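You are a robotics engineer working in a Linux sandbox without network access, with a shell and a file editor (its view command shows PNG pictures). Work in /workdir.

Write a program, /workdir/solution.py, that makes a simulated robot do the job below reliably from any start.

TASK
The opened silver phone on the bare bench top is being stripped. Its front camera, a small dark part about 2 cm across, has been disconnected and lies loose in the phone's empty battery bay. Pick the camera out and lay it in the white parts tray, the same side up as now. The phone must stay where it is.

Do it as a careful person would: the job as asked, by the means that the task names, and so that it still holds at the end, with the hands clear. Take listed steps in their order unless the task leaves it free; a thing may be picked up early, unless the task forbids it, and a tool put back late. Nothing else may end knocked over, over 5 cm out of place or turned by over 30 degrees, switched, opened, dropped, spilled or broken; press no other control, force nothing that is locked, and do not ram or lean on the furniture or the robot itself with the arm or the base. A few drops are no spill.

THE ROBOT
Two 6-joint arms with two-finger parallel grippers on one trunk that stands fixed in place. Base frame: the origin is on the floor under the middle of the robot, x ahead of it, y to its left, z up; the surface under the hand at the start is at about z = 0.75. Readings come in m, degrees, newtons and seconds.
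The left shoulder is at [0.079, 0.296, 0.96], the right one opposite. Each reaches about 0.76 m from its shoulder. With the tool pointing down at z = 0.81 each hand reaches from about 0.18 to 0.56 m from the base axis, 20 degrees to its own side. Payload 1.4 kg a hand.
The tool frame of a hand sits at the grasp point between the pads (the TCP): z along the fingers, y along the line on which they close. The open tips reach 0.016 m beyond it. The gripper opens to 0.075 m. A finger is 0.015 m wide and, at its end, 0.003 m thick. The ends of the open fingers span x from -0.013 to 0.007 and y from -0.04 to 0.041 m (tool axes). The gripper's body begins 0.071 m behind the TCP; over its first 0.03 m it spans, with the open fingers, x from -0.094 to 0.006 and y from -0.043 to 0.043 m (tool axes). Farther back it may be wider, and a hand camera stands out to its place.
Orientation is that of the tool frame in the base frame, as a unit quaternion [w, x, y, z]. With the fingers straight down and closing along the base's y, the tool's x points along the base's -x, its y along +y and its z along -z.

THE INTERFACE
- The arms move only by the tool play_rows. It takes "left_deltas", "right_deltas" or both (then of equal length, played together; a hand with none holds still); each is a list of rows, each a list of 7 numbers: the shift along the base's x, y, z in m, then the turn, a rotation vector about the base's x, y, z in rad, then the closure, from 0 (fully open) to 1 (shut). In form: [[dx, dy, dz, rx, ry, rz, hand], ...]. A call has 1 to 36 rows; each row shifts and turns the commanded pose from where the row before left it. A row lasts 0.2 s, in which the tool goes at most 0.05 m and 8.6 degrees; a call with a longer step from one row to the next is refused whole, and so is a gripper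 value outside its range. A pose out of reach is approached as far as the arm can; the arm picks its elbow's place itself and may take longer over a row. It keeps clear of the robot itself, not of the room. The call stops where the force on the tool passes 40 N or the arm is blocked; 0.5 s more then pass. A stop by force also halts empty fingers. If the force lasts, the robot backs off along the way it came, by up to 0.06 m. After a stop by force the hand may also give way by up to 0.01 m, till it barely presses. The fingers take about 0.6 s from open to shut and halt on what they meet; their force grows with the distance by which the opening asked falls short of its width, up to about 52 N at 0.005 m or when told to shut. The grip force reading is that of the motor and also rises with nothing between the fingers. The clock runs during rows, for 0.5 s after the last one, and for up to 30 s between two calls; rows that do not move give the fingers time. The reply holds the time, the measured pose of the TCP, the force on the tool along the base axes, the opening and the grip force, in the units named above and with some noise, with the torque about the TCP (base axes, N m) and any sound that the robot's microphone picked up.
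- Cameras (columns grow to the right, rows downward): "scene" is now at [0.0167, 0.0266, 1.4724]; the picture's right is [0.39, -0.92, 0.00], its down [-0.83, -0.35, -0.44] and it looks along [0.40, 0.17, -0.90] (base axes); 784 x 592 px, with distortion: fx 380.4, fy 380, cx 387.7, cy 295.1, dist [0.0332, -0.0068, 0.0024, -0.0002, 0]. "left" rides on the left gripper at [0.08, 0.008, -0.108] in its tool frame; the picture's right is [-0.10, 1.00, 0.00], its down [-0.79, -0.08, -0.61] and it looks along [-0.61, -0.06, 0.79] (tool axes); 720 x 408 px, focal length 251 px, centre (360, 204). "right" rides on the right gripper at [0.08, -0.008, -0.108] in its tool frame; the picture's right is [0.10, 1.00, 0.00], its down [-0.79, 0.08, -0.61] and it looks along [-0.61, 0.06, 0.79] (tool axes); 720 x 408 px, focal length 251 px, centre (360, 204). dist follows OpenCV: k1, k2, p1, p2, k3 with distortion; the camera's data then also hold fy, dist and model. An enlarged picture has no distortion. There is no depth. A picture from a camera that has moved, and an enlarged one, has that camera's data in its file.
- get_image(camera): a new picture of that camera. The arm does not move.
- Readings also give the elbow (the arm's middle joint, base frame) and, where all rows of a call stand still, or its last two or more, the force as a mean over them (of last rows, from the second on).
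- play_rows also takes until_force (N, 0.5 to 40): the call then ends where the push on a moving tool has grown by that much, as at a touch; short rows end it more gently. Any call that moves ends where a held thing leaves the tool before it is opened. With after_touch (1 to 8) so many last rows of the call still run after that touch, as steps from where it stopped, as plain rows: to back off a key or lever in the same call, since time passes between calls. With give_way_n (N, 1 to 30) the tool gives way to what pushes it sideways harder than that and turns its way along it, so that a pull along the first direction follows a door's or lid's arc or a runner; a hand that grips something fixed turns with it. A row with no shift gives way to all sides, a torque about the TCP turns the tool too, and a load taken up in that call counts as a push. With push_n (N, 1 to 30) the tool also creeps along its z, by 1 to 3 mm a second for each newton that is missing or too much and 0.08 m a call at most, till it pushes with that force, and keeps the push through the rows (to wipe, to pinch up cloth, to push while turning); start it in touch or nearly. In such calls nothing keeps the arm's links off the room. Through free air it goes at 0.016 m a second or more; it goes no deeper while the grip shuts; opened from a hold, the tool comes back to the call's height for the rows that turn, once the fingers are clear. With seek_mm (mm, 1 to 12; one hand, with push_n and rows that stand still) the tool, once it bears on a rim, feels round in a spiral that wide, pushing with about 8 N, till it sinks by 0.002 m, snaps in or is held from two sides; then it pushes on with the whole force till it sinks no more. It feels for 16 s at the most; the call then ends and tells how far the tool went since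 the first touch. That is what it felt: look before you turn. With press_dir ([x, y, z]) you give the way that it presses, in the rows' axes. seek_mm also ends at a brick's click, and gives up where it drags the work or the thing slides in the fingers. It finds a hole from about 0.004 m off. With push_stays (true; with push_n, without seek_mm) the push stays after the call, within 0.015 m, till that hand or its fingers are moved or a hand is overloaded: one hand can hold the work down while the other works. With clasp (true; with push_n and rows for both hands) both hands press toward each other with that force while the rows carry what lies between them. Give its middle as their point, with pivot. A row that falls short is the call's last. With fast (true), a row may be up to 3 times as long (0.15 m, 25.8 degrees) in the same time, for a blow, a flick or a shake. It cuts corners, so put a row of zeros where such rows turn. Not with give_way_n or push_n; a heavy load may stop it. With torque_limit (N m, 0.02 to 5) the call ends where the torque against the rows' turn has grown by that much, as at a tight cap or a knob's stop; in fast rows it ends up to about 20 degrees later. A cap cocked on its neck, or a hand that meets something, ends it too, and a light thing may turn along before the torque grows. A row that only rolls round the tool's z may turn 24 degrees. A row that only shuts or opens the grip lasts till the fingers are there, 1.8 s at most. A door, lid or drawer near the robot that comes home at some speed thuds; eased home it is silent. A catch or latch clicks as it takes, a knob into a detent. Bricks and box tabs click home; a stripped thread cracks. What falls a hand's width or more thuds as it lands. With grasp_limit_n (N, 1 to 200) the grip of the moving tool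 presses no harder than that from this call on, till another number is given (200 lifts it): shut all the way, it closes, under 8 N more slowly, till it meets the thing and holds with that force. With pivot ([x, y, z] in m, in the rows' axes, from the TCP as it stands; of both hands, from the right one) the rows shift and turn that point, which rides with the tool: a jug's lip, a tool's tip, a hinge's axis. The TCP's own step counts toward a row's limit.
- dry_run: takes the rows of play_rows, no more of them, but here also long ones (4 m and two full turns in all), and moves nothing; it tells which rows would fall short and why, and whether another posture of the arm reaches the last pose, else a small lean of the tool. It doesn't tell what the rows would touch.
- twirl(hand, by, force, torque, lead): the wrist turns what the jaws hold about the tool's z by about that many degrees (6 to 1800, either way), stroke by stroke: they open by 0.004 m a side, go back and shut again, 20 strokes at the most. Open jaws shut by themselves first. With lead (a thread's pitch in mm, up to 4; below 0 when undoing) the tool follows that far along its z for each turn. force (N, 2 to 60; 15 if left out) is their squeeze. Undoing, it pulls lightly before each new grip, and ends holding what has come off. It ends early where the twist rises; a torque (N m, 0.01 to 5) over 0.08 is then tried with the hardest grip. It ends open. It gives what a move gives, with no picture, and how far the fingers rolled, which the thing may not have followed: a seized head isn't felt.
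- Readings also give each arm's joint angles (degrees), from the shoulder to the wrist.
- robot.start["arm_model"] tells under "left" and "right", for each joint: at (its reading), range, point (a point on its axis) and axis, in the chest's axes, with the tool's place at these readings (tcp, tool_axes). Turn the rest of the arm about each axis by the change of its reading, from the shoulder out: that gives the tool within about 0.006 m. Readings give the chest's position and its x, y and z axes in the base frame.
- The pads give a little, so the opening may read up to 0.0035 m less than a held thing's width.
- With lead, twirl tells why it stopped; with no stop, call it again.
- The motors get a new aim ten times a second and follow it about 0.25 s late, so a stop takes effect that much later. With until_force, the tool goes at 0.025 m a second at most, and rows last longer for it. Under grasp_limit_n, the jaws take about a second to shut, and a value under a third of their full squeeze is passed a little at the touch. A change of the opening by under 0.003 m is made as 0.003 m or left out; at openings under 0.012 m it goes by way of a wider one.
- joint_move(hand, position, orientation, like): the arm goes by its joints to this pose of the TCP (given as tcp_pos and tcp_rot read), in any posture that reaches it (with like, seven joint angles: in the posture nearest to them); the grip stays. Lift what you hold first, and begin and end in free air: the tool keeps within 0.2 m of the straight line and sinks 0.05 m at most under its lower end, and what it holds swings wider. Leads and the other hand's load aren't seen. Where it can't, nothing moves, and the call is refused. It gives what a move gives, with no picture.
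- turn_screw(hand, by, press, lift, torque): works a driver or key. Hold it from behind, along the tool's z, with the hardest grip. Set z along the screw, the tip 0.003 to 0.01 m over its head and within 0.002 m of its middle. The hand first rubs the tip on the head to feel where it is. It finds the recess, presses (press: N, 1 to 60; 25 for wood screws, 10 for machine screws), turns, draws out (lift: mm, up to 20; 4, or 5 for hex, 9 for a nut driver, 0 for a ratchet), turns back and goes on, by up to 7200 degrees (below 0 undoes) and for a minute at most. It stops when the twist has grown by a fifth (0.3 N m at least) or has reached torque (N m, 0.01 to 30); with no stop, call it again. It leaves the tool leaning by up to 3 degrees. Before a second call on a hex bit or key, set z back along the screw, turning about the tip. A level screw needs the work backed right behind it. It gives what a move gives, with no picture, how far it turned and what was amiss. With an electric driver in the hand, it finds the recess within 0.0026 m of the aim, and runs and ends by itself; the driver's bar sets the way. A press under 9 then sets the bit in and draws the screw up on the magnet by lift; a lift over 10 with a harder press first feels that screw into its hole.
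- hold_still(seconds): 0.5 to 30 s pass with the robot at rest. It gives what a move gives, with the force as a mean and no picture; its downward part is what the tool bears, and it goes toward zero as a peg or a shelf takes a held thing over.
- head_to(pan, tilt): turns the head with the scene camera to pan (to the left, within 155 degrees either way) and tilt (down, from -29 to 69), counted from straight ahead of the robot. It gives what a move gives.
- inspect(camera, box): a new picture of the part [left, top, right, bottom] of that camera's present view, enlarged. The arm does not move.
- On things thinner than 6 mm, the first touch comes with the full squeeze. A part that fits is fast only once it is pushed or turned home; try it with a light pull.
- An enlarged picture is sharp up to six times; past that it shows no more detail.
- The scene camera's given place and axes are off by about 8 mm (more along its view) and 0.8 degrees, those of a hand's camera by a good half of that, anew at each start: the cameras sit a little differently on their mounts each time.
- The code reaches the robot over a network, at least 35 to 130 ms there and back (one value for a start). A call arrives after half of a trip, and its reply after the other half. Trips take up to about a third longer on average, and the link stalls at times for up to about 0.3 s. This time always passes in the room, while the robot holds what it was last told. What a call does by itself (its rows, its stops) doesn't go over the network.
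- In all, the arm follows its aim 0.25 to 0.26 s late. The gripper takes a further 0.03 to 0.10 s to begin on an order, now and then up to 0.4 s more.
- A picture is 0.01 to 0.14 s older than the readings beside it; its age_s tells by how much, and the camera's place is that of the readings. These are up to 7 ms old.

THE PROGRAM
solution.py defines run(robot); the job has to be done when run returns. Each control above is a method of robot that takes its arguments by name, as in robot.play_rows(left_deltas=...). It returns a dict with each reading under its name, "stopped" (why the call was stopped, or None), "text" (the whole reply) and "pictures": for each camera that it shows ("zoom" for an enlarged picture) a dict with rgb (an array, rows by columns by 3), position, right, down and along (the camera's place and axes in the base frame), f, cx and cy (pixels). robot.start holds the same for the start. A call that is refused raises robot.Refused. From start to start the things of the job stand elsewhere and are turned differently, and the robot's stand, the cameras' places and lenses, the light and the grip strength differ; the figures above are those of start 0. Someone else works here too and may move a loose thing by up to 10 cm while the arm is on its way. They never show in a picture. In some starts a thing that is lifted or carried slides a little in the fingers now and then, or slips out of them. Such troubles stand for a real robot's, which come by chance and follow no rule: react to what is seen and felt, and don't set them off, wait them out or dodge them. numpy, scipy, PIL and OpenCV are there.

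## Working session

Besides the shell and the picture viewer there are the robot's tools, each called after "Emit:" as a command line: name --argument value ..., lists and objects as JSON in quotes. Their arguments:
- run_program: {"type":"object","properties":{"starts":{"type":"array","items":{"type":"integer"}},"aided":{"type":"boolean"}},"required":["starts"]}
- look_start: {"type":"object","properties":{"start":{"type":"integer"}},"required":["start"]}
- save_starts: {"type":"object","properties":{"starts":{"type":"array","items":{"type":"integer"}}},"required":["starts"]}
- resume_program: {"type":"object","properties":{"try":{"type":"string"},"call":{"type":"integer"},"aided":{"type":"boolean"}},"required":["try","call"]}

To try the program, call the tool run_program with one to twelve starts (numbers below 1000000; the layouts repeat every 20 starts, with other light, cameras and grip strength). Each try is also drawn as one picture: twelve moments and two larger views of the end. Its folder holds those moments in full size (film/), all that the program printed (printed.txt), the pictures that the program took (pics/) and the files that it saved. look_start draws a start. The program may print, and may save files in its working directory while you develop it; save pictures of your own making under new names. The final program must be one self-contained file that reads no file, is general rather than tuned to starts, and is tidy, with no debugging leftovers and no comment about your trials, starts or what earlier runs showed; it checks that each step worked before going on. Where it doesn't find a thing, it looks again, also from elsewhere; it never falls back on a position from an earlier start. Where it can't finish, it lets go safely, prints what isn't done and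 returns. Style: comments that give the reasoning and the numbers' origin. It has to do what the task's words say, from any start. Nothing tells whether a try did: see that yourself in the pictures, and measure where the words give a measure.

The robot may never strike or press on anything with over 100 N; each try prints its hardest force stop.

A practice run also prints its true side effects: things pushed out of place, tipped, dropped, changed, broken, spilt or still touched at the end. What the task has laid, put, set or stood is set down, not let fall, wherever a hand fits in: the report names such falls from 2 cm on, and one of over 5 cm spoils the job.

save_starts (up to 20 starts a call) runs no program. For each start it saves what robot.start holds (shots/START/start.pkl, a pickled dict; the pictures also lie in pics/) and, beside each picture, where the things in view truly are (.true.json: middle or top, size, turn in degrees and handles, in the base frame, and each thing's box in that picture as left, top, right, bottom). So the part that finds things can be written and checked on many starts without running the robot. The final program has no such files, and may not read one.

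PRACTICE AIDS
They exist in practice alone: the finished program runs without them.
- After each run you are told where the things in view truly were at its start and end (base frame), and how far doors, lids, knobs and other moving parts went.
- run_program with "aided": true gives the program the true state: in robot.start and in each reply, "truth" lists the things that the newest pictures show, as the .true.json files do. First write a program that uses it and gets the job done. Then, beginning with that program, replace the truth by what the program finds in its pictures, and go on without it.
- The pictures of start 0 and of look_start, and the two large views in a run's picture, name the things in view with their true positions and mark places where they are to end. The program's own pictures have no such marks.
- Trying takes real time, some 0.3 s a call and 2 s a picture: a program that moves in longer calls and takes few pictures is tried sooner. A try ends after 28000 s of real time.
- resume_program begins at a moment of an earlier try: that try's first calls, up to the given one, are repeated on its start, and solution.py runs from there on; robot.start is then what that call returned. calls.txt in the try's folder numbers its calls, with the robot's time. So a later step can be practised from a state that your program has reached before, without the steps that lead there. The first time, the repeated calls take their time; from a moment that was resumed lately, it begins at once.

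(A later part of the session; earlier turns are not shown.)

```bash
cd /workdir && ls && cat build.sh && wc -l src/*.py && cat src/a_vision.py
```

```text
__pycache__
arm0.py
build.sh
kin.py
leads.py
lib.py
mont.py
phonemoves.py
pics
reg.py
runs
scale.py
shots
show.py
show.sh
solution.py
src
src_013
start0
summ.py
t1.py
t2.py
t3.py
t4.py
t5.py
t6.py
touchstat.py
tv.py
#!/bin/bash
cd /workdir
if [ "$1" = final ]; then cat src/a_vision.py src/b_arm.py src/c_job.py > solution.py; else cat src/a_vision.py src/b_arm.py src/c_job.py src/dev.py $1 > solution.py; fi
python3 -m py_compile solution.py
  363 src/a_vision.py
  169 src/b_arm.py
  257 src/c_job.py
   57 src/dev.py
   37 src/exp1.py
   23 src/exp2.py
   26 src/exp3.py
   16 src/exp4.py
  948 total
"""Lift the loose front camera out of the opened phone and lay it in the white parts tray.

The head camera finds phone, tray and part to about 2 cm.  The arm's readings are off by up to
1 cm and 6 degrees, and the part's cube is only 9 mm wide, so the last approach is steered by
the hand camera, which shows the part and the fingertips together; the height comes from a light
touch.  The job is a loop of look, pick, carry and set down.  It ends when a look with both hands
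drawn back shows the part lens up in the tray, so a lost part or a moved tray is one more round.

Lengths are in m and angles in rad unless a name or comment says otherwise.
"""
from collections import namedtuple

import cv2
import numpy as np
from scipy.spatial.transform import Rotation

MM = 0.001
UP = np.array([0.0, 0.0, 1.0])

# The things, measured in enlarged pictures.  Heights count from the bench top.
BENCH_Z = 0.75                      # given; a touch finds the exact height
PHONE_SIZE = (0.138, 0.067)
PHONE_FLOOR = 1 * MM                # floor of the battery bay
PHONE_DETAIL = 2.8 * MM             # mean height of the chips and screws that pictures are matched by
TRAY_SIZE = (0.140, 0.110)
TRAY_FLOOR = 3 * MM
TRAY_RIM = 14 * MM

# The part in mm, lens up.  Origin under the lens, x away from the connector, y to the left.
FLEX = [(3.0, 5.8), (4.5, 4.8), (5.0, 0.0), (4.8, -3.2), (1.6, -5.0), (0.0, -6.6), (-0.5, -9.9),
        (-3.0, -11.3), (-7.9, -11.3), (-10.1, -9.9), (-9.0, -6.9), (-9.4, -4.8), (-10.9, -4.5),
        (-11.8, -1.8), (-11.8, 3.2), (-10.0, 5.8), (-4.8, 5.0)]
CUBE_SIZE = (8.4, 9.4)
CUBE_HEIGHT = 4.0
LENS_RADIUS = 2.6
CONNECTOR_AT = (-8.3, 0.4)
CONNECTOR_SIZE = (4.0, 8.6)
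BOSS_AT = (-3.0, -7.9)

TIP_THICKNESS = 3 * MM
STATED_TIP = np.array([7, 0, 16]) * MM
TIP_PIXEL = (360, 155)
TIP_SIGHT = np.array([-0.077, 0.0, 0.124])
FULL_OPENING = 0.075
READY_OPENING = 0.0175
GRIP_FORCE = 12
GRIP_AIM = 0.5 * MM
GRIP_RANGE = (-1 * MM, 4.8 * MM)
FINGER_OUTLINE = np.array([(0, 13), (14, 13)]) * MM
GRIP_PLAY = 2.8 * MM
CARRY_HEIGHT = 0.035
TRAY_MARGIN = 0.035
HOVER_HEIGHT = 0.04
TRAIL = 7 * MM
CREEP = 2 * MM
HAND_PICTURE = (720, 408)
GRIP_TILTS = range(6, 31, 3)
RELEASE_TILTS = range(6, 40, 3)
TIPPING = 27
HEAD_ANGLES = ((0, 58), (-20, 62), (20, 66))
ROUNDS = 8
ARM_RADIUS = 0.04
PARK = np.array([0.26, 0.31, 0.93])
WORK_AREA = np.array([0.45, 0.0]), np.array([0.25, 0.42])

Found = namedtuple("Found", "xy yaw score")


# ---------------------------------------------------------------- geometry

def turn(vector):
    return Rotation.from_rotvec(vector).as_matrix()


def turn_between(start, end):
    return Rotation.from_matrix(end @ start.T).as_rotvec()


def flat_turn(yaw):
    return turn(yaw * UP)[:2, :2]


def rectangle(size, middle=(0.0, 0.0)):
    return np.array([(1, 1), (1, -1), (-1, -1), (-1, 1)]) * np.array(size) / 2 + middle


def circle(radius, middle=(0.0, 0.0)):
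    angles = np.linspace(0, 2 * np.pi, 24, endpoint=False)
    return radius * np.column_stack([np.cos(angles), np.sin(angles)]) + middle


def margin_inside(xy, box, size):
    """How far a point lies inside a found rectangle; negative outside."""
    local = flat_turn(box.yaw).T @ (xy - box.xy)
    return float(np.min(np.array(size) / 2 - np.abs(local)))


# ---------------------------------------------------------------- pictures

class View:
    """A picture with its camera."""

    def __init__(self, picture):
        self.picture = picture
        self.rgb = np.ascontiguousarray(picture["rgb"])
        self.size = np.array(self.rgb.shape[1::-1])
        self.position = np.array(picture["position"], float)
        self.axes = np.array([picture[name] for name in ("right", "down", "along")], float)
        self.focal = np.array([picture["f"], picture.get("fy") or picture["f"]])
        self.middle = np.array([picture["cx"], picture["cy"]])
        self.dist = picture.get("dist")

    def turned(self, rotation, pivot):
        """The same picture, its camera turned about a point."""
        view = View(self.picture)
        view.position = pivot + rotation @ (self.position - pivot)
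        view.axes = self.axes @ rotation.T
        return view

    def project(self, points):
        local = (points - self.position) @ self.axes.T
        depth = np.maximum(local[..., 2], 1e-3)
        x, y = local[..., 0] / depth, local[..., 1] / depth
        if self.dist is not None:
            k1, k2, p1, p2, k3 = self.dist
            r2 = np.minimum(x * x + y * y, 3.0)     # the polynomial only holds within the picture
            gain = 1 + r2 * (k1 + r2 * (k2 + r2 * k3))
            x, y = (x * gain + 2 * p1 * x * y + p2 * (r2 + 2 * x * x),
                    y * gain + p1 * (r2 + 2 * y * y) + 2 * p2 * x * y)
        return np.stack([x, y], -1) * self.focal + self.middle

    def rays(self, pixels):
        """Lines of sight; for pictures without distortion."""
        return self.axes[2] + (pixels - self.middle) / self.focal @ self.axes[:2]

    def slope(self, xy, z):
        """Parallax in a plan of height z: how far a point at xy seems shifted per unit it is higher."""
        return (xy - self.position[:2]) / (self.position[2] - z)


def enlarge(robot, camera, size, pixel, zoom):
    """A new picture of the part around a pixel, kept inside the camera's view of this size."""
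    half = np.array(size) / (2 * zoom)
    middle = np.clip(pixel, half, size - half)
    box = np.round(np.append(middle - half, middle + half)).astype(int).tolist()
    return View(robot.inspect(camera=camera, box=box)["pictures"]["zoom"])


class Plan:
    """A view redrawn as a map of a level plane: columns follow x, rows follow y."""

    def __init__(self, view, xy, z, half, step):
        counts = np.ceil(np.broadcast_to(half, 2) / step).astype(int)
        self.corner, self.step = xy - counts * step, step
        grid = np.stack(np.meshgrid(*(np.arange(2 * n + 1) for n in counts)), -1)
        places = self.place(grid)
        pixels = view.project(np.dstack([places, np.full(places.shape[:2], z)])) - 0.5
        self.seen = np.all((pixels >= 0) & (pixels <= view.size - 1), -1)
        # Where the picture is finer than the map, blur it first, so that it does not alias.
        scale = view.focal[0] * step / np.linalg.norm(np.append(xy, z) - view.position)
        source = cv2.GaussianBlur(view.rgb, (0, 0), max(0.35 * scale, 0.3))
        self.rgb = cv2.remap(source, pixels.astype(np.float32), None, cv2.INTER_LINEAR,
                             borderMode=cv2.BORDER_REPLICATE)

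    def place(self, pixels):
        return self.corner + np.asarray(pixels) * self.step


def paint(canvas, outline, step, value):
    """Fill an outline that is given about the canvas's middle."""
    pixels = outline / step + canvas.shape[0] // 2
    cv2.fillPoly(canvas, [np.round(pixels * 16).astype(np.int32)], value, cv2.LINE_AA, 4)


def best_fit(plan, scores_at, yaws):
    """The place and turn with the highest score; scores_at(yaw) gives a map of the plan's size."""
    best = Found(None, 0.0, -np.inf)
    for yaw in yaws:
        _, score, _, pixel = cv2.minMaxLoc(scores_at(yaw))
        if score > best.score:
            best = Found(plan.place(pixel), yaw, score)
    return best


def against_bench(plan):
    """Masks of what is less yellow than the beige bench, and of what is much darker.

    Both are ratios to the plan's median, which is bench, so exposure and colour cast drop out.
    The log of blue over red is higher by 0.12 on the tray and by 0.2 on the phone.
    """
    logs = np.log(cv2.GaussianBlur(plan.rgb.astype(np.float32), (0, 0), 1.0) + 5)
    blueness, brightness = logs[..., 2] - logs[..., 0], logs.mean(-1)
    dark = brightness < np.percentile(brightness[plan.seen], 70) - 0.65
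    bench_blueness = np.percentile(blueness[plan.seen & ~dark], 30)
    return blueness > bench_blueness + 0.065, dark


def find_rectangle(plan, evidence, size):
    """The rectangle with most evidence (-1 to 1) inside it and least in a 15 mm band around it."""
    evidence = np.where(plan.seen, evidence, 0).astype(np.float32)
    outer_size = np.array(size) + 0.03
    width = int(np.hypot(*outer_size) / plan.step) | 1

    def scores_at(yaw):
        inner, outer = np.zeros((2, width, width), np.uint8)
        paint(inner, rectangle(size) @ flat_turn(yaw).T, plan.step, 255)
        paint(outer, rectangle(outer_size) @ flat_turn(yaw).T, plan.step, 255)
        band = cv2.subtract(outer, inner)
        kernel = (inner / inner.sum() - band / band.sum()) / 2
        return cv2.filter2D(evidence, -1, kernel.astype(np.float32), borderType=cv2.BORDER_CONSTANT)

    return best_fit(plan, scores_at, np.radians(np.arange(-90, 90, 3)))


def find_phone(view, xy, half):
    """The phone: a grey rectangle on bare bench, part dark boards and part bright metal."""
    plan = Plan(view, xy, BENCH_Z + PHONE_DETAIL, half, 2 * MM)
    grey, dark = against_bench(plan)
    dark_share = cv2.blur(dark.astype(np.float32), (25, 25))
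    mixed = (dark_share > 0.03) & (dark_share < 0.8)
    phone = find_rectangle(plan, np.where(grey, mixed * 1.0, -1.0), PHONE_SIZE)
    return phone if phone.score > 0.6 else None


def find_tray(view, xy, half, arm_points=(), least_score=0.6):
    """The tray: a white rectangle on bare bench.  Dark things and the white arm do not count."""
    z = BENCH_Z + TRAY_RIM / 2
    plan = Plan(view, xy, z, half, 2 * MM)
    places = plan.place(np.stack(np.indices(plan.seen.shape)[::-1], -1))
    for point in arm_points:
        scale = (view.position[2] - z) / (view.position[2] - point[2])
        shadow = view.position + scale * (point - view.position)
        plan.seen &= np.linalg.norm(places - shadow[:2], axis=-1) > scale * ARM_RADIUS
    grey, dark = against_bench(plan)
    tray = find_rectangle(plan, np.where(grey, 1.0, -1.0) * ~dark, TRAY_SIZE)
    return tray if tray.score > least_score else None


def draw_part(yaw, slope, step):
    """How the part looks in a plan of the floor it lies on: its shades, and the mask that counts."""
    shades = np.full((int(0.036 / step) | 1,) * 2, 200, np.uint8)
    mask = np.zeros_like(shades)

    def layer(outline, height, shade):
        outline = (np.array(outline) @ flat_turn(yaw).T + height * slope) * MM
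        paint(shades, outline, step, shade)
        paint(mask, outline, step, 255)

    layer(FLEX, 0.3, 0)
    layer(rectangle(CONNECTOR_SIZE, CONNECTOR_AT), 1.3, 180)
    layer(rectangle(np.array(CONNECTOR_SIZE) - 1.5, CONNECTOR_AT), 1.3, 0)
    layer(circle(1.1, BOSS_AT), 0.8, 160)
    for height in np.linspace(0.4, CUBE_HEIGHT, 6):
        layer(rectangle(CUBE_SIZE), height, 130)
    layer(rectangle(CUBE_SIZE), CUBE_HEIGHT, 210)
    layer(circle(LENS_RADIUS), CUBE_HEIGHT + 0.2, 0)
    rim = cv2.getStructuringElement(cv2.MORPH_ELLIPSE, (int(3 * MM / step) | 1,) * 2)
    return shades.astype(np.float32), (cv2.dilate(mask, rim) > 127).astype(np.float32)


def match_part(view, xy, floor_z, radius, yaws, step):
    """Best normalised correlation with the drawn part.  Logs of the shades tame metal's glints."""
    border = int(0.036 / step) // 2
    plan = Plan(view, xy, floor_z, radius + border * step, step)
    shades = np.log(plan.rgb.mean(-1, dtype=np.float32) + 15)
    shades -= shades.mean()
    slope = view.slope(xy, floor_z)

    def scores_at(yaw):
        drawn, mask = draw_part(yaw, slope, step)
        drawn = mask * (drawn - np.average(drawn, weights=mask))
        mask /= mask.sum()
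        spread = cv2.filter2D(shades ** 2, -1, mask) - cv2.filter2D(shades, -1, mask) ** 2
        # The floor under the spread keeps faint stains on a blank surface from scoring.
        scores = cv2.filter2D(shades, -1, drawn) / np.sqrt(
            np.maximum(spread, 0.05) * np.count_nonzero(mask) * np.sum(drawn ** 2))
        return np.pad((scores * plan.seen)[border:-border, border:-border], border)

    return best_fit(plan, scores_at, yaws)


def find_part(view, xy, floor_z, radius, least_score=0.62):
    """The part, lens up, within radius of xy: first coarsely in every turn, then finely."""
    part = match_part(view, xy, floor_z, radius, np.radians(np.arange(0, 360, 10)), 0.5 * MM)
    part = match_part(view, part.xy, floor_z, 3 * MM, part.yaw + np.radians(np.arange(-10, 11, 2)),
                      0.15 * MM)
    return part if part.score > least_score else None


def find_fingertips(view, tcp, rotation, opening):
    """The point midway between the fingertips in the tool frame, as the hand camera sees it.

    The camera sits some mm off its stated place; measuring tips and part from the same wrong
    place cancels that.  The fingers must stand before a light ground.  Their tips give the
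    direction, and the known opening gives the distance.
    """
    grey = cv2.GaussianBlur(cv2.cvtColor(view.rgb, cv2.COLOR_RGB2GRAY), (0, 0), 1.0)
    level = 0.6 * np.percentile(grey, 5) + 0.4 * np.percentile(grey, 60)
    patches = cv2.connectedComponents((grey < level).astype(np.uint8))[1]
    rows, columns = np.nonzero(patches)
    patch = patches[rows, columns]
    rays = view.rays(np.column_stack([columns, rows]) + 0.5) @ rotation
    # Angle in the tool's xz plane (it grows toward the tips), and sideways offset per distance.
    angle = np.arctan2(rays[:, 0], rays[:, 2])
    offset = rays[:, 1] / np.hypot(rays[:, 0], rays[:, 2])
    eye = (view.position - tcp) @ rotation
    stated = STATED_TIP - eye
    distance, stated_angle = np.hypot(stated[0], stated[2]), np.arctan2(stated[0], stated[2])
    tips = []
    for side in (-1, 1):
        near = ((np.abs(offset * distance - stated[1] - side * opening / 2) < 0.018)
                & (np.abs(angle - stated_angle) * distance < 0.018))
        if near.sum() < 100:
            return None
        near &= patch == np.bincount(patch[near]).argmax()      # the finger, not a shadow beside it
        end = np.sort(angle[near])[-3]
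        last = near & (angle > end - 1 * MM / distance)
        if np.ptp(offset[last]) * distance > 2 * TIP_THICKNESS:
            return None
        tips.append((end, offset[last].mean()))
    (end_a, offset_a), (end_b, offset_b) = tips
    measured = (opening + TIP_THICKNESS) / (offset_b - offset_a)
    if abs(end_a - end_b) * distance > 2 * MM or abs(measured - distance) > 0.015:
        return None
    end = (end_a + end_b) / 2
    return eye + measured * np.array([np.sin(end), (offset_a + offset_b) / 2, np.cos(end)])


def phone_features(view, xy, half):
    """SIFT features in a plan of the phone: their places and their descriptors."""
    plan = Plan(view, xy, BENCH_Z + PHONE_DETAIL, half, 0.3 * MM)
    points, descriptors = cv2.SIFT_create(contrastThreshold=0.03).detectAndCompute(
        cv2.cvtColor(plan.rgb, cv2.COLOR_RGB2GRAY), plan.seen.astype(np.uint8))
    return plan.place(np.reshape([point.pt for point in points], (-1, 2))), descriptors


def locate_camera(view, phone, features):
    """A hand camera's true turn (as a correction of the read one) and place, from the phone.

    features are the phone's as the head camera saw them; the result is in that camera's frame.
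    """
    known, known_descriptors = features
    places, descriptors = phone_features(view, phone.xy, 0.11)
    if min(len(places), len(known)) < 20:
        return None
    pairs = np.array([(best.queryIdx, best.trainIdx) for best, second
                      in cv2.BFMatcher().knnMatch(known_descriptors, descriptors, k=2)
                      if best.distance < 0.8 * second.distance])
    if len(pairs) < 20:
        return None
    known, places = known[pairs[:, 0]], places[pairs[:, 1]]
    _, agree = cv2.findHomography(known, places, cv2.RANSAC, 1.2 * MM)
    if agree is None or agree.sum() < 20:
        return None
    known, places = (np.insert(points[agree.ravel() > 0], 2, BENCH_Z + PHONE_DETAIL, axis=1)
                     for points in (known, places))
    _, vector, shift = cv2.solvePnP(
        known, (view.project(places) - view.middle) / view.focal, np.eye(3), None,
        cv2.Rodrigues(view.axes)[0], -view.axes @ view.position[:, None], True)
    axes = turn(vector.ravel())
    if np.linalg.norm(turn_between(view.axes, axes)) > np.radians(12):      # twice the stated error
        return None
    return axes.T @ view.axes, -axes.T @ shift.ravel()
```

```bash
cd /workdir && cat src/b_arm.py
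```

```text
# ---------------------------------------------------------------- arms

class Setback(Exception):
    """A step did not work.  The job draws back, looks again and begins a new round."""


def attitude(yaw, tilt):
    """Fingers down and closing across the heading yaw; the tilt, in degrees, points them ahead."""
    return turn(yaw * UP) @ turn([0, -np.radians(tilt), 0]) @ np.diag([-1.0, 1.0, -1.0])


def heading(direction):
    return np.arctan2(direction[1], direction[0])


class Linkage:
    """An arm's joints as the robot states them, to plan reach and to know where the links are."""

    def __init__(self, start, hand):
        model = start["arm_model"][hand]
        chest, origin = np.array(start["chest axes"]), np.array(start["chest position"])
        self.real_joints = np.any(model["axis"], axis=1)
        self.joints = np.radians(model["at"])[self.real_joints]
        self.limits = np.radians(model["range"])[self.real_joints]
        self.points = np.array(model["point"])[self.real_joints] @ chest + origin
        self.axes = np.array(model["axis"])[self.real_joints] @ chest
        self.tcp = np.array(model["tcp"]) @ chest + origin
        self.rotation = Rotation.from_matrix((model["tool_axes"] @ chest).T).as_matrix()

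    def pose(self, joints):
        """The TCP, the tool's rotation, and a point and the direction of each joint's axis."""
        rotation, shift, points, axes = np.eye(3), np.zeros(3), [], []
        steps = turn(self.axes * (joints - self.joints)[:, None])
        for point, axis, step in zip(self.points, self.axes, steps):
            points.append(rotation @ point + shift)
            axes.append(rotation @ axis)
            shift, rotation = shift + rotation @ (point - step @ point), rotation @ step
        return rotation @ self.tcp + shift, rotation @ self.rotation, np.array(points), np.array(axes)

    def reaches(self, tcp, rotation):
        """Whether a pose can be taken, 7 degrees clear of the joints' ends (by Newton's method)."""
        limits = self.limits + np.radians([7, -7])
        limits[2, 0] = np.radians(25)       # a straighter elbow is too coarse for fine work
        joints = self.joints
        for _ in range(40):
            at, turned, points, axes = self.pose(joints)
            error = np.append(tcp - at, turn_between(turned, rotation))
            if np.abs(error).max() < 1e-4:
                return True
            jacobian = np.hstack([np.cross(axes, at - points), axes])
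            step = np.linalg.solve(jacobian @ jacobian.T + 1e-6 * np.eye(6), jacobian @ error)
            joints = np.clip(joints + step * min(1, 0.4 / np.abs(step).max()), *limits.T)
        return False


class Arm:
    """One arm, steered by the point between its fingertips, in the frame of its own readings."""

    def __init__(self, robot, hand):
        self.robot, self.hand = robot, hand
        self.linkage = Linkage(robot.start, hand)
        self.tip_in_tool = STATED_TIP
        self.skew = np.eye(3)           # true attitude = skew @ read attitude
        self.offset = np.zeros(3)       # a place in the readings, less that place by the head camera
        self.closure = 0.0
        self.friction = 1.5             # N; the push that is read while the hand sinks freely
        self.read(robot.start)
        self.aim = self.tcp, self.rotation

    def read(self, reply):
        w, x, y, z = reply[f"{self.hand}_tcp_rot"]
        self.rotation = Rotation.from_quat([x, y, z, w]).as_matrix()
        self.tcp = np.array(reply[f"{self.hand}_tcp_pos"])
        self.joints = np.radians(reply[f"{self.hand}_joint angles"])[self.linkage.real_joints]
        self.opening = reply[f"{self.hand}_opening"]
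        self.push = reply[f"{self.hand}_wrist_force"][2]

    @property
    def tip(self):
        return self.tcp + self.rotation @ self.tip_in_tool

    @property
    def aimed_tip(self):
        return self.aim[0] + self.aim[1] @ self.tip_in_tool

    @property
    def holding(self):
        return self.closure == 1.0 and self.opening > 2 * MM

    def outward(self, xy):
        line = xy - self.linkage.points[0, :2]
        return line / np.linalg.norm(line)

    def can_work(self, spot, rotation):
        """Whether the fingertips reach a spot and the air above it, with 12 mm to spare."""
        spare = 0.012 * self.outward(spot[:2])
        return all(self.linkage.reaches(spot + np.append(spare, rise) - rotation @ self.tip_in_tool, rotation)
                   for rise in (HOVER_HEIGHT, -TRAIL))

    def outline(self):
        """Points along the arm, from the shoulder to the gripper's body."""
        corners = np.vstack([self.linkage.pose(self.joints)[2], self.tcp - 0.08 * self.rotation[:, 2]])
        return np.linspace(corners[:-1], corners[1:], 8).reshape(-1, 3)

    def play(self, rows, **options):
        for first in range(0, len(rows), 36):
            reply = self.robot.play_rows(**{f"{self.hand}_deltas": rows[first:first + 36]}, **options)
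            self.read(reply)
            if reply["stopped"] or "out of reach" in reply["text"]:
                self.aim = self.tcp, self.rotation
                raise Setback(f"the {self.hand} arm: {reply['stopped'] or 'out of reach'}")

    def move(self, tip, rotation, step=0.02):
        """Aim the fingertips at a place, along a straight line.  They trail by up to 1 cm."""
        tcp = tip - rotation @ self.tip_in_tool
        shift, swing = tcp - self.aim[0], turn_between(self.aim[1], rotation)
        count = int(max(np.linalg.norm(shift) / step, np.linalg.norm(swing) / (3.5 * step))) + 1
        self.aim = tcp, rotation
        self.play([[*(np.append(shift, swing) / count).tolist(), self.closure]] * count)

    def creep(self, xy, rise):
        """One small step up or down that also takes out half of the sideways error from xy."""
        self.move(self.aimed_tip + np.append(0.5 * (xy - self.tip[:2]), rise), self.aim[1])

    def rise(self, height):
        """Straight up, creeping while the tips are between the phone's or the tray's walls."""
        start = self.tip
        self.move(start, self.aim[1], step=0.008)       # no pull is left that could drag the tips
        while self.tip[2] < start[2] + min(height, 0.01):
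            self.creep(start[:2], 2 * CREEP if self.tip[2] < start[2] + 1 * MM else CREEP)
        if height > 0.01:
            self.move(self.aimed_tip + (start[2] + height - self.tip[2]) * UP, self.aim[1], step=0.008)

    def lower(self, spot, height):
        """Sink toward a spot till the tips are this high over it (False) or touch something (True).

        The joints' friction alone reads as up to 3 N and can hold the tips for four steps, so a touch
        needs both signs: the tips stay put (three steps are enough at the expected height), and the
        force is well over that of free sinking.  At 0.45 N per mm the push is then 3 to 5 N.
        """
        lowest, stalled = self.tip[2], 0
        while self.tip[2] > spot[2] + height:
            self.creep(spot[:2], -CREEP)
            stalled += 1
            if self.tip[2] < lowest - 1 * MM:
                lowest, stalled = self.tip[2], 0
                self.friction += 0.3 * (self.push - self.friction)
            if stalled >= (3 if self.tip[2] < spot[2] + 1 * MM else 5) and self.push > self.friction + 2:
                self.move(self.aimed_tip + (stalled - 2) * CREEP * UP, self.aim[1])    # a light push stays
                return True
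        return False

    def touch_down(self, spot):
        if not self.lower(spot, -0.025):
            raise Setback("the fingertips found no surface")

    def open_to(self, opening):
        self.closure = 1 - opening / FULL_OPENING
        self.play([[0] * 6 + [self.closure]] * 2)

    def shut(self):
        self.closure = 1.0
        self.play([[0] * 6 + [self.closure]] * 2, grasp_limit_n=GRIP_FORCE)

    def look(self, zoom):
        """The hand camera's picture around the fingertips."""
        return enlarge(self.robot, self.hand, HAND_PICTURE, TIP_PIXEL, zoom)
```

```bash
cd /workdir && cat src/c_job.py; cat src/dev.py; cat src/exp4.py
```

```text
# ---------------------------------------------------------------- planning

Scene = namedtuple("Scene", "phone features tray part floor")
Grasp = namedtuple("Grasp", "arm yaw tilt")
Release = namedtuple("Release", "spot yaw tilt")


def lies_in_tray(part, tray):
    """Whether the whole part is inside the tray's walls."""
    outline = part.xy + np.array(FLEX) @ flat_turn(part.yaw).T * MM
    return all(margin_inside(point, tray, TRAY_SIZE) > 2 * MM for point in outline)


def tray_release(arm, tray, tilts):
    """Where and with which of these tilts an arm lets go in the tray; None if it is out of reach.

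    Tilt gives reach, and so does stopping short of the middle; 2 mm of that count as a degree.
    """
    outward = arm.outward(tray.xy)
    for _, short, tilt in sorted((tilt + short / 2, short, tilt) for short in (0, 10, 20) for tilt in tilts):
        xy = tray.xy - short * MM * outward
        release = Release(np.append(xy, BENCH_Z + TRAY_FLOOR) + arm.offset, heading(outward), tilt)
        if (margin_inside(xy, tray, TRAY_SIZE) > TRAY_MARGIN
                and arm.can_work(release.spot, attitude(release.yaw, tilt))):
            return release
    return None


def bench_release(arm, other, phone, tray, tilts):
    """A bare spot between phone and tray from which the other hand can take the part on."""
    for tilt in tilts:
        for xy in np.linspace(phone.xy, tray.xy, 20)[::-1]:
            spot, yaw = np.append(xy, BENCH_Z), heading(arm.outward(xy) + other.outward(xy))
            if (max(margin_inside(xy, phone, PHONE_SIZE), margin_inside(xy, tray, TRAY_SIZE)) < -0.035
                    and arm.can_work(spot + arm.offset, attitude(yaw, tilt))
                    and other.can_work(spot, attitude(yaw, GRIP_TILTS[-3]))):
                return Release(spot + arm.offset, yaw, tilt)
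    return None


def plan_grasp(arm, spot, yaw, tray):
    """A cost and the most upright grasp that reaches the spot and, if it can, the tray too.

    An upright grip is the surest.  More tilt at the tray tips the part up by the difference; it
    sinks back flat when it is set down.
    """
    release = tray_release(arm, tray, RELEASE_TILTS)
    for tilt in GRIP_TILTS:
        tipping = max(release.tilt - tilt, 0) if release else 0
        if tipping <= TIPPING and arm.can_work(spot, arm.skew.T @ attitude(yaw, tilt)):
            return tilt ** 2 / 8 + (tipping if release else 200), Grasp(arm, yaw, tilt)
    return np.inf, None


def room_for_fingers(scene, yaw):
    """The least distance from the half open fingers to a wall of phone or tray; negative if they hit it."""
    corners = np.vstack([FINGER_OUTLINE, FINGER_OUTLINE * (1, -1)]) @ flat_turn(yaw).T + scene.part.xy
    return min(np.sign(margin_inside(scene.part.xy, box, size)) * margin_inside(corner, box, size)
               for box, size in ((scene.phone, PHONE_SIZE), (scene.tray, TRAY_SIZE)) for corner in corners)


def choose_grasp(arms, scene):
    """The best hand and heading.  The cube's free sides are gripped, unless a wall is in the way."""
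    spot, options = np.append(scene.part.xy, BENCH_Z + scene.floor), []
    for quarter in range(4):
        yaw = scene.part.yaw + quarter * np.pi / 2
        handicap = 80 * (quarter % 2) + 40 * max(2 - room_for_fingers(scene, yaw) / MM, 0)
        for arm in arms:
            cost, grasp = plan_grasp(arm, spot + arm.offset, yaw, scene.tray)
            options.append((cost + handicap, grasp))
    _, grasp = min(options, key=lambda option: option[0])
    if grasp is None:
        raise Setback("neither hand reaches the part")
    return grasp


# ---------------------------------------------------------------- the job

class Job:
    def __init__(self, robot):
        self.robot = robot
        self.arms = [Arm(robot, "left"), Arm(robot, "right")]
        self.let_go_at = []     # where the part left the fingers, once it has

    def head_view(self):
        return View(self.robot.get_image(camera="scene")["pictures"]["scene"])

    def clear_hands(self):
        """Let go, go straight up, then back beside the trunk, out of the head camera's view."""
        for arm, side in zip(self.arms, (1, -1)):
            if arm.holding:
                arm.touch_down(np.append(arm.tip[:2], BENCH_Z))
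            if arm.closure == 1.0:
                self.let_go_at = [(arm.tip - arm.offset)[:2]]
                arm.open_to(READY_OPENING)
            if arm.tip[2] < BENCH_Z + 0.025:
                arm.rise(CARRY_HEIGHT)
            park = PARK * (1, side, 1)
            if np.linalg.norm(arm.tip - park) > 0.03:
                arm.move(park, attitude(0, 0))

    def survey(self):
        """Phone, tray and part by the head camera, if need be from other angles of the head."""
        for pan, tilt in HEAD_ANGLES:
            self.robot.head_to(pan=pan, tilt=tilt)
            view = self.head_view()
            phone, tray = find_phone(view, *WORK_AREA), find_tray(view, *WORK_AREA)
            if phone is None or tray is None:
                continue
            features = None
            for xy in [phone.xy, *self.let_go_at, tray.xy]:
                zoom = enlarge(self.robot, "scene", view.size, view.project(np.append(xy, BENCH_Z)), 6)
                features = features or phone_features(zoom, phone.xy, 0.08)
                part = find_part(zoom, xy, BENCH_Z + PHONE_FLOOR, 0.12)
                if part is not None:
                    floor = (TRAY_FLOOR if margin_inside(part.xy, tray, TRAY_SIZE) > 0 else
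                             PHONE_FLOOR if margin_inside(part.xy, phone, PHONE_SIZE) > 0 else 0.0)
                    return Scene(phone, features, tray, part, floor)
        raise Setback("the phone, the tray or the part (lens up) is not in sight")

    def measure_fingertips(self, grasp, scene):
        """From well above, the wide open fingers show against the bench on both sides of the part."""
        arm, rotation = grasp.arm, attitude(grasp.yaw, GRIP_TILTS[0])
        sight = rotation @ TIP_SIGHT
        arm.open_to(FULL_OPENING)
        for height, aside in ((0.15, -0.01), (0.12, 0.03), (0.18, -0.04)):
            ground = np.append(scene.part.xy, BENCH_Z) + aside * rotation[:, 1]
            arm.move(ground + sight * height / sight[2], rotation)
            tip = find_fingertips(arm.look(2.5), arm.tcp, arm.rotation, arm.opening)
            if tip is not None:
                # The tips truly are about where stated, so the bench seems shifted as much as they do.
                arm.tip_in_tool, arm.offset = tip, rotation @ (tip - STATED_TIP)
                return
        raise Setback("the fingertips do not show clearly")

    def sight_part(self, arm, scene, spot, zoom, floor_z=None):
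        """The part by the hand camera: its place in the arm's readings, and its heading.

        Until the floor has been felt, its height and the hand's skew come from the phone's picture.
        """
        view = arm.look(zoom)
        if floor_z is None:
            located = locate_camera(view, scene.phone, scene.features)
            if located:
                skew, position = located
                offset = view.turned(skew, arm.tip).position - position
                if np.linalg.norm(offset) > 0.04:       # more than head camera and arm err together
                    raise Setback("the phone is not where it was")
                arm.skew, arm.offset = skew, offset
            floor_z = BENCH_Z + scene.floor + arm.offset[2]
        part = find_part(view.turned(arm.skew, arm.tip), spot[:2], floor_z, 0.04, least_score=0.55)
        if part is None:
            raise Setback("the part is not where it was")
        return np.append(part.xy, floor_z), part.yaw

    def approach(self, grasp, scene):
        """Bring the half open fingers over the part, looking twice on the way."""
        arm, yaw = grasp.arm, grasp.yaw
        turn_from_part = yaw - scene.part.yaw
        if arm.tip_in_tool is STATED_TIP:
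            self.measure_fingertips(grasp, scene)
        arm.open_to(READY_OPENING)
        spot = np.append(scene.part.xy, BENCH_Z + scene.floor) + arm.offset
        for height, zoom in ((HOVER_HEIGHT, 2), (0.022, 3)):
            _, grasp = plan_grasp(arm, spot, yaw, scene.tray)
            if grasp is None:
                raise Setback("the part is out of reach")
            arm.move(spot + height * UP, arm.skew.T @ attitude(yaw, grasp.tilt))
            spot, part_yaw = self.sight_part(arm, scene, spot, zoom)
            yaw = part_yaw + turn_from_part
        return grasp, spot

    def straddle(self, grasp, scene, spot):
        """Set the fingertips on the floor on both sides of the cube; gives the floor's height."""
        arm, frame, floor_z = grasp.arm, turn(grasp.yaw * UP), None
        aim = GRIP_AIM * frame[:, 0]
        for _ in range(4):
            arm.lower(spot + aim, 0.01)
            spot, _ = self.sight_part(arm, scene, spot, 3, floor_z)
            if floor_z is None:
                arm.touch_down(spot + aim)
            else:
                arm.lower(spot + aim, 1 * MM)       # no second push, which can make the tips slide
            spot, _ = self.sight_part(arm, scene, spot, 3, floor_z or arm.tip[2])
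            along, across, height = (arm.tip - spot) @ frame
            if abs(across) < GRIP_PLAY:             # so neither finger stands on the cube
                floor_z = spot[2]
                if GRIP_RANGE[0] < along < GRIP_RANGE[1] and height < 1.5 * MM:
                    return floor_z
            arm.rise(0.01)
        raise Setback("the fingers did not come down beside the part")

    def pick(self, grasp, scene):
        """Grip the part by its cube and lift it; gives the grasp as made and the way to put it back."""
        arm = grasp.arm
        grasp, spot = self.approach(grasp, scene)
        floor_z = self.straddle(grasp, scene, spot)
        arm.offset[2] = floor_z - BENCH_Z - scene.floor
        origin = Release(np.append(arm.tip[:2], floor_z), grasp.yaw, grasp.tilt)
        arm.shut()
        if abs(arm.opening - CUBE_SIZE[1] * MM) > 2 * MM:
            arm.open_to(READY_OPENING)
            raise Setback("the fingers did not close on the part's cube")
        arm.rise(CARRY_HEIGHT)
        if not arm.holding:
            raise Setback("the part slipped out of the fingers")
        return grasp, origin

    def carry(self, grasp, scene, origin):
        """Take the part over the tray, and follow the tray if it is moved meanwhile."""
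        arm, tray = grasp.arm, scene.tray
        other = self.arms[arm is self.arms[0]]
        tilts = [tilt for tilt in RELEASE_TILTS if 0 <= tilt - grasp.tilt <= TIPPING]
        for _ in range(4):
            release = tray_release(arm, tray, tilts) or bench_release(arm, other, scene.phone, tray, tilts)
            if release is None:
                break
            # The second place, back where the part came from, leaves the head a free view.
            for place in (release, origin):
                arm.move(place.spot + CARRY_HEIGHT * UP, attitude(place.yaw, place.tilt))
                seen = find_tray(self.head_view(), tray.xy, 0.2, arm.outline(), least_score=0.5)
                if seen is not None:
                    break
            else:
                break
            if place is release and np.linalg.norm(seen.xy - tray.xy) < 0.01:
                return release
            tray = seen
        print("The tray cannot be seen or reached, so the part goes back where it was.")
        arm.move(origin.spot + CARRY_HEIGHT * UP, attitude(origin.yaw, origin.tilt))
        return origin

    def set_down(self, arm, release):
        arm.move(release.spot + 0.022 * UP, arm.aim[1], step=0.008)
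        arm.touch_down(release.spot)
        arm.open_to(READY_OPENING)
        self.let_go_at = [(arm.tip - arm.offset)[:2]]
        arm.rise(CARRY_HEIGHT)


def run(robot):
    job = Job(robot)
    for rounds_left in reversed(range(ROUNDS)):
        try:
            job.clear_hands()
            scene = job.survey()
            if lies_in_tray(scene.part, scene.tray):
                print("The front camera lies in the parts tray, lens up.")
                return
            if rounds_left > 1:     # the last rounds only let go, draw back and check
                grasp, origin = job.pick(choose_grasp(job.arms, scene), scene)
                job.set_down(grasp.arm, job.carry(grasp, scene, origin))
        except (Setback, robot.Refused) as setback:
            print(f"Looking again: {setback}")
    print("Not done: the front camera was not seen lying lens up in the parts tray.")


# ======== DEV LOGGING (not part of the final program)
import functools as _ft, time as _time, pickle as _pk
_LOG = open("dev.txt", "w") if __name__ != "offline" else None
def _fmt(v):
    if isinstance(v, Found): return "Found(%s %.0f %.2f)" % (_fmt(v.xy), np.degrees(v.yaw), v.score)
    if isinstance(v, Grasp): return "Grasp(%s %.0f %.0f)" % (v.arm.hand, np.degrees(v.yaw), v.tilt)
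    if isinstance(v, Release): return "Release(%s %.0f %.0f)" % (_fmt(v.spot), np.degrees(v.yaw), v.tilt)
    if isinstance(v, np.ndarray) and v.size <= 3: return str(np.round(v * 1e3, 1).tolist())
    if isinstance(v, np.ndarray) and v.shape == (3, 3): return "R" + str(np.round(np.degrees(turn_between(np.eye(3), v)), 1).tolist())
    if isinstance(v, tuple): return "(" + ", ".join(_fmt(x) for x in v) + ")"
    if isinstance(v, float): return "%.4f" % v
    if isinstance(v, np.ndarray): return "arr%s" % (v.shape,)
    return str(v)[:60]
def _say(*a):
    print(*a, file=_LOG, flush=True)
def _wrap(owner, name, after):
    f = owner[name] if isinstance(owner, dict) else getattr(owner, name)
    @_ft.wraps(f)
    def g(*a, **k):
        try:
            r = f(*a, **k)
        except Exception as e:
            _say("!!", name, repr(e)); raise
        after(name, a, k, r)
        return r
    if isinstance(owner, dict): owner[name] = g
    else: setattr(owner, name, g)
for _n in ("find_phone", "find_tray", "find_fingertips", "locate_camera", "choose_grasp", "bench_release", "room_for_fingers"):
    _wrap(globals(), _n, lambda n, a, k, r: _say("  ", n, _fmt(r)))
_wrap(globals(), "match_part", lambda n, a, k, r: _say("  ", n, _fmt(r)) if a[5] < 0.0003 else None)
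def _moved(n, a, k, r):
    arm = a[0]
    _say("   move", arm.hand[0], "tip", _fmt(arm.tip), "lead", _fmt(arm.tip - a[1]), "open %.1f" % (arm.opening * 1e3), "Fz", arm._r[arm.hand + "_wrist_force"][2], "t", arm._r["time"])
_wrap(Arm, "move", _moved)
_wrap(Arm, "read", lambda n, a, k, r: setattr(a[0], "_r", a[1]))
for _n in ("shut", "open_to", "touch_down", "rise"):
    _wrap(Arm, _n, lambda n, a, k, r: _say(n, "tip", _fmt(a[0].tip), "open %.1f" % (a[0].opening * 1e3), "grip", a[0]._r[a[0].hand + "_grip_force"]))
_wrap(Job, "sight_part", lambda n, a, k, r: _say(n, "tip-spot", _fmt(a[1].tip - r[0]), "yaw %.0f" % np.degrees(r[1]), "offset", _fmt(a[1].offset)))
for _n in [n for n in dir(Job) if not n.startswith("_") and n not in ("sight_part", "head_view", "head_zoom", "survey")]:
    _wrap(Job, _n, lambda n, a, k, r: _say("==", n, _fmt(r)))
class _Spy:
    def __init__(self, robot): self._robot, self.start, self.Refused, self.n = robot, robot.start, robot.Refused, 0
    def __getattr__(self, name):
        def call(**k):
            r = getattr(self._robot, name)(**k); self.n += 1
            if r.get("stopped"): _say("STOPPED", r["stopped"])
            if name in ("inspect", "get_image"):
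                _say("  #%d" % self.n, name, k.get("camera"), " ".join("%s %s %.0f" % (t["name"][-6:], _fmt(np.array(t["centre"])), t["yaw"]) for t in r.get("truth", []) if t["name"] in ("front camera", "parts tray") or (t["name"] == "opened phone" and t["centre"][2] < 0.77)))
            return r
        return call
_run = run
def run(robot):
    t = _time.process_time()
    try: _run(_Spy(robot))
    finally: _say("cpu %.0f" % (_time.process_time() - t))

_DROPS=[("tray",-7),("phone",-6),("tray",-11),("phone",12),("tray",0)]
_carry=Job.carry
def _drop(self,grasp,scene,origin):
    if not _DROPS: return _carry(self,grasp,scene,origin)
    what,d=_DROPS.pop(0); arm=grasp.arm
    line=np.linspace(scene.phone.xy,scene.tray.xy,300)
    box,size=(scene.tray,TRAY_SIZE) if what=="tray" else (scene.phone,PHONE_SIZE)
    xy=min(line,key=lambda p:abs(margin_inside(p,box,size)-d*MM))
    spot=np.append(xy,BENCH_Z)+arm.offset; yaw=heading(arm.outward(xy))*0.6
    tilt=next((t for t in RELEASE_TILTS if t>=grasp.tilt and arm.can_work(spot,attitude(yaw,t))),None)
    if tilt is None: return _drop(self,grasp,scene,origin)
    arm.move(spot+CARRY_HEIGHT*UP,attitude(yaw,tilt)); arm.move(arm.aimed_tip+(spot-arm.tip)*(1,1,0),arm.aim[1])
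    arm.open_to(0.03); self.let_go_at=[xy]
    _say("!! carry DROP",what,d); raise Setback("dropped on purpose")
Job.carry=_drop; ROUNDS=16
```

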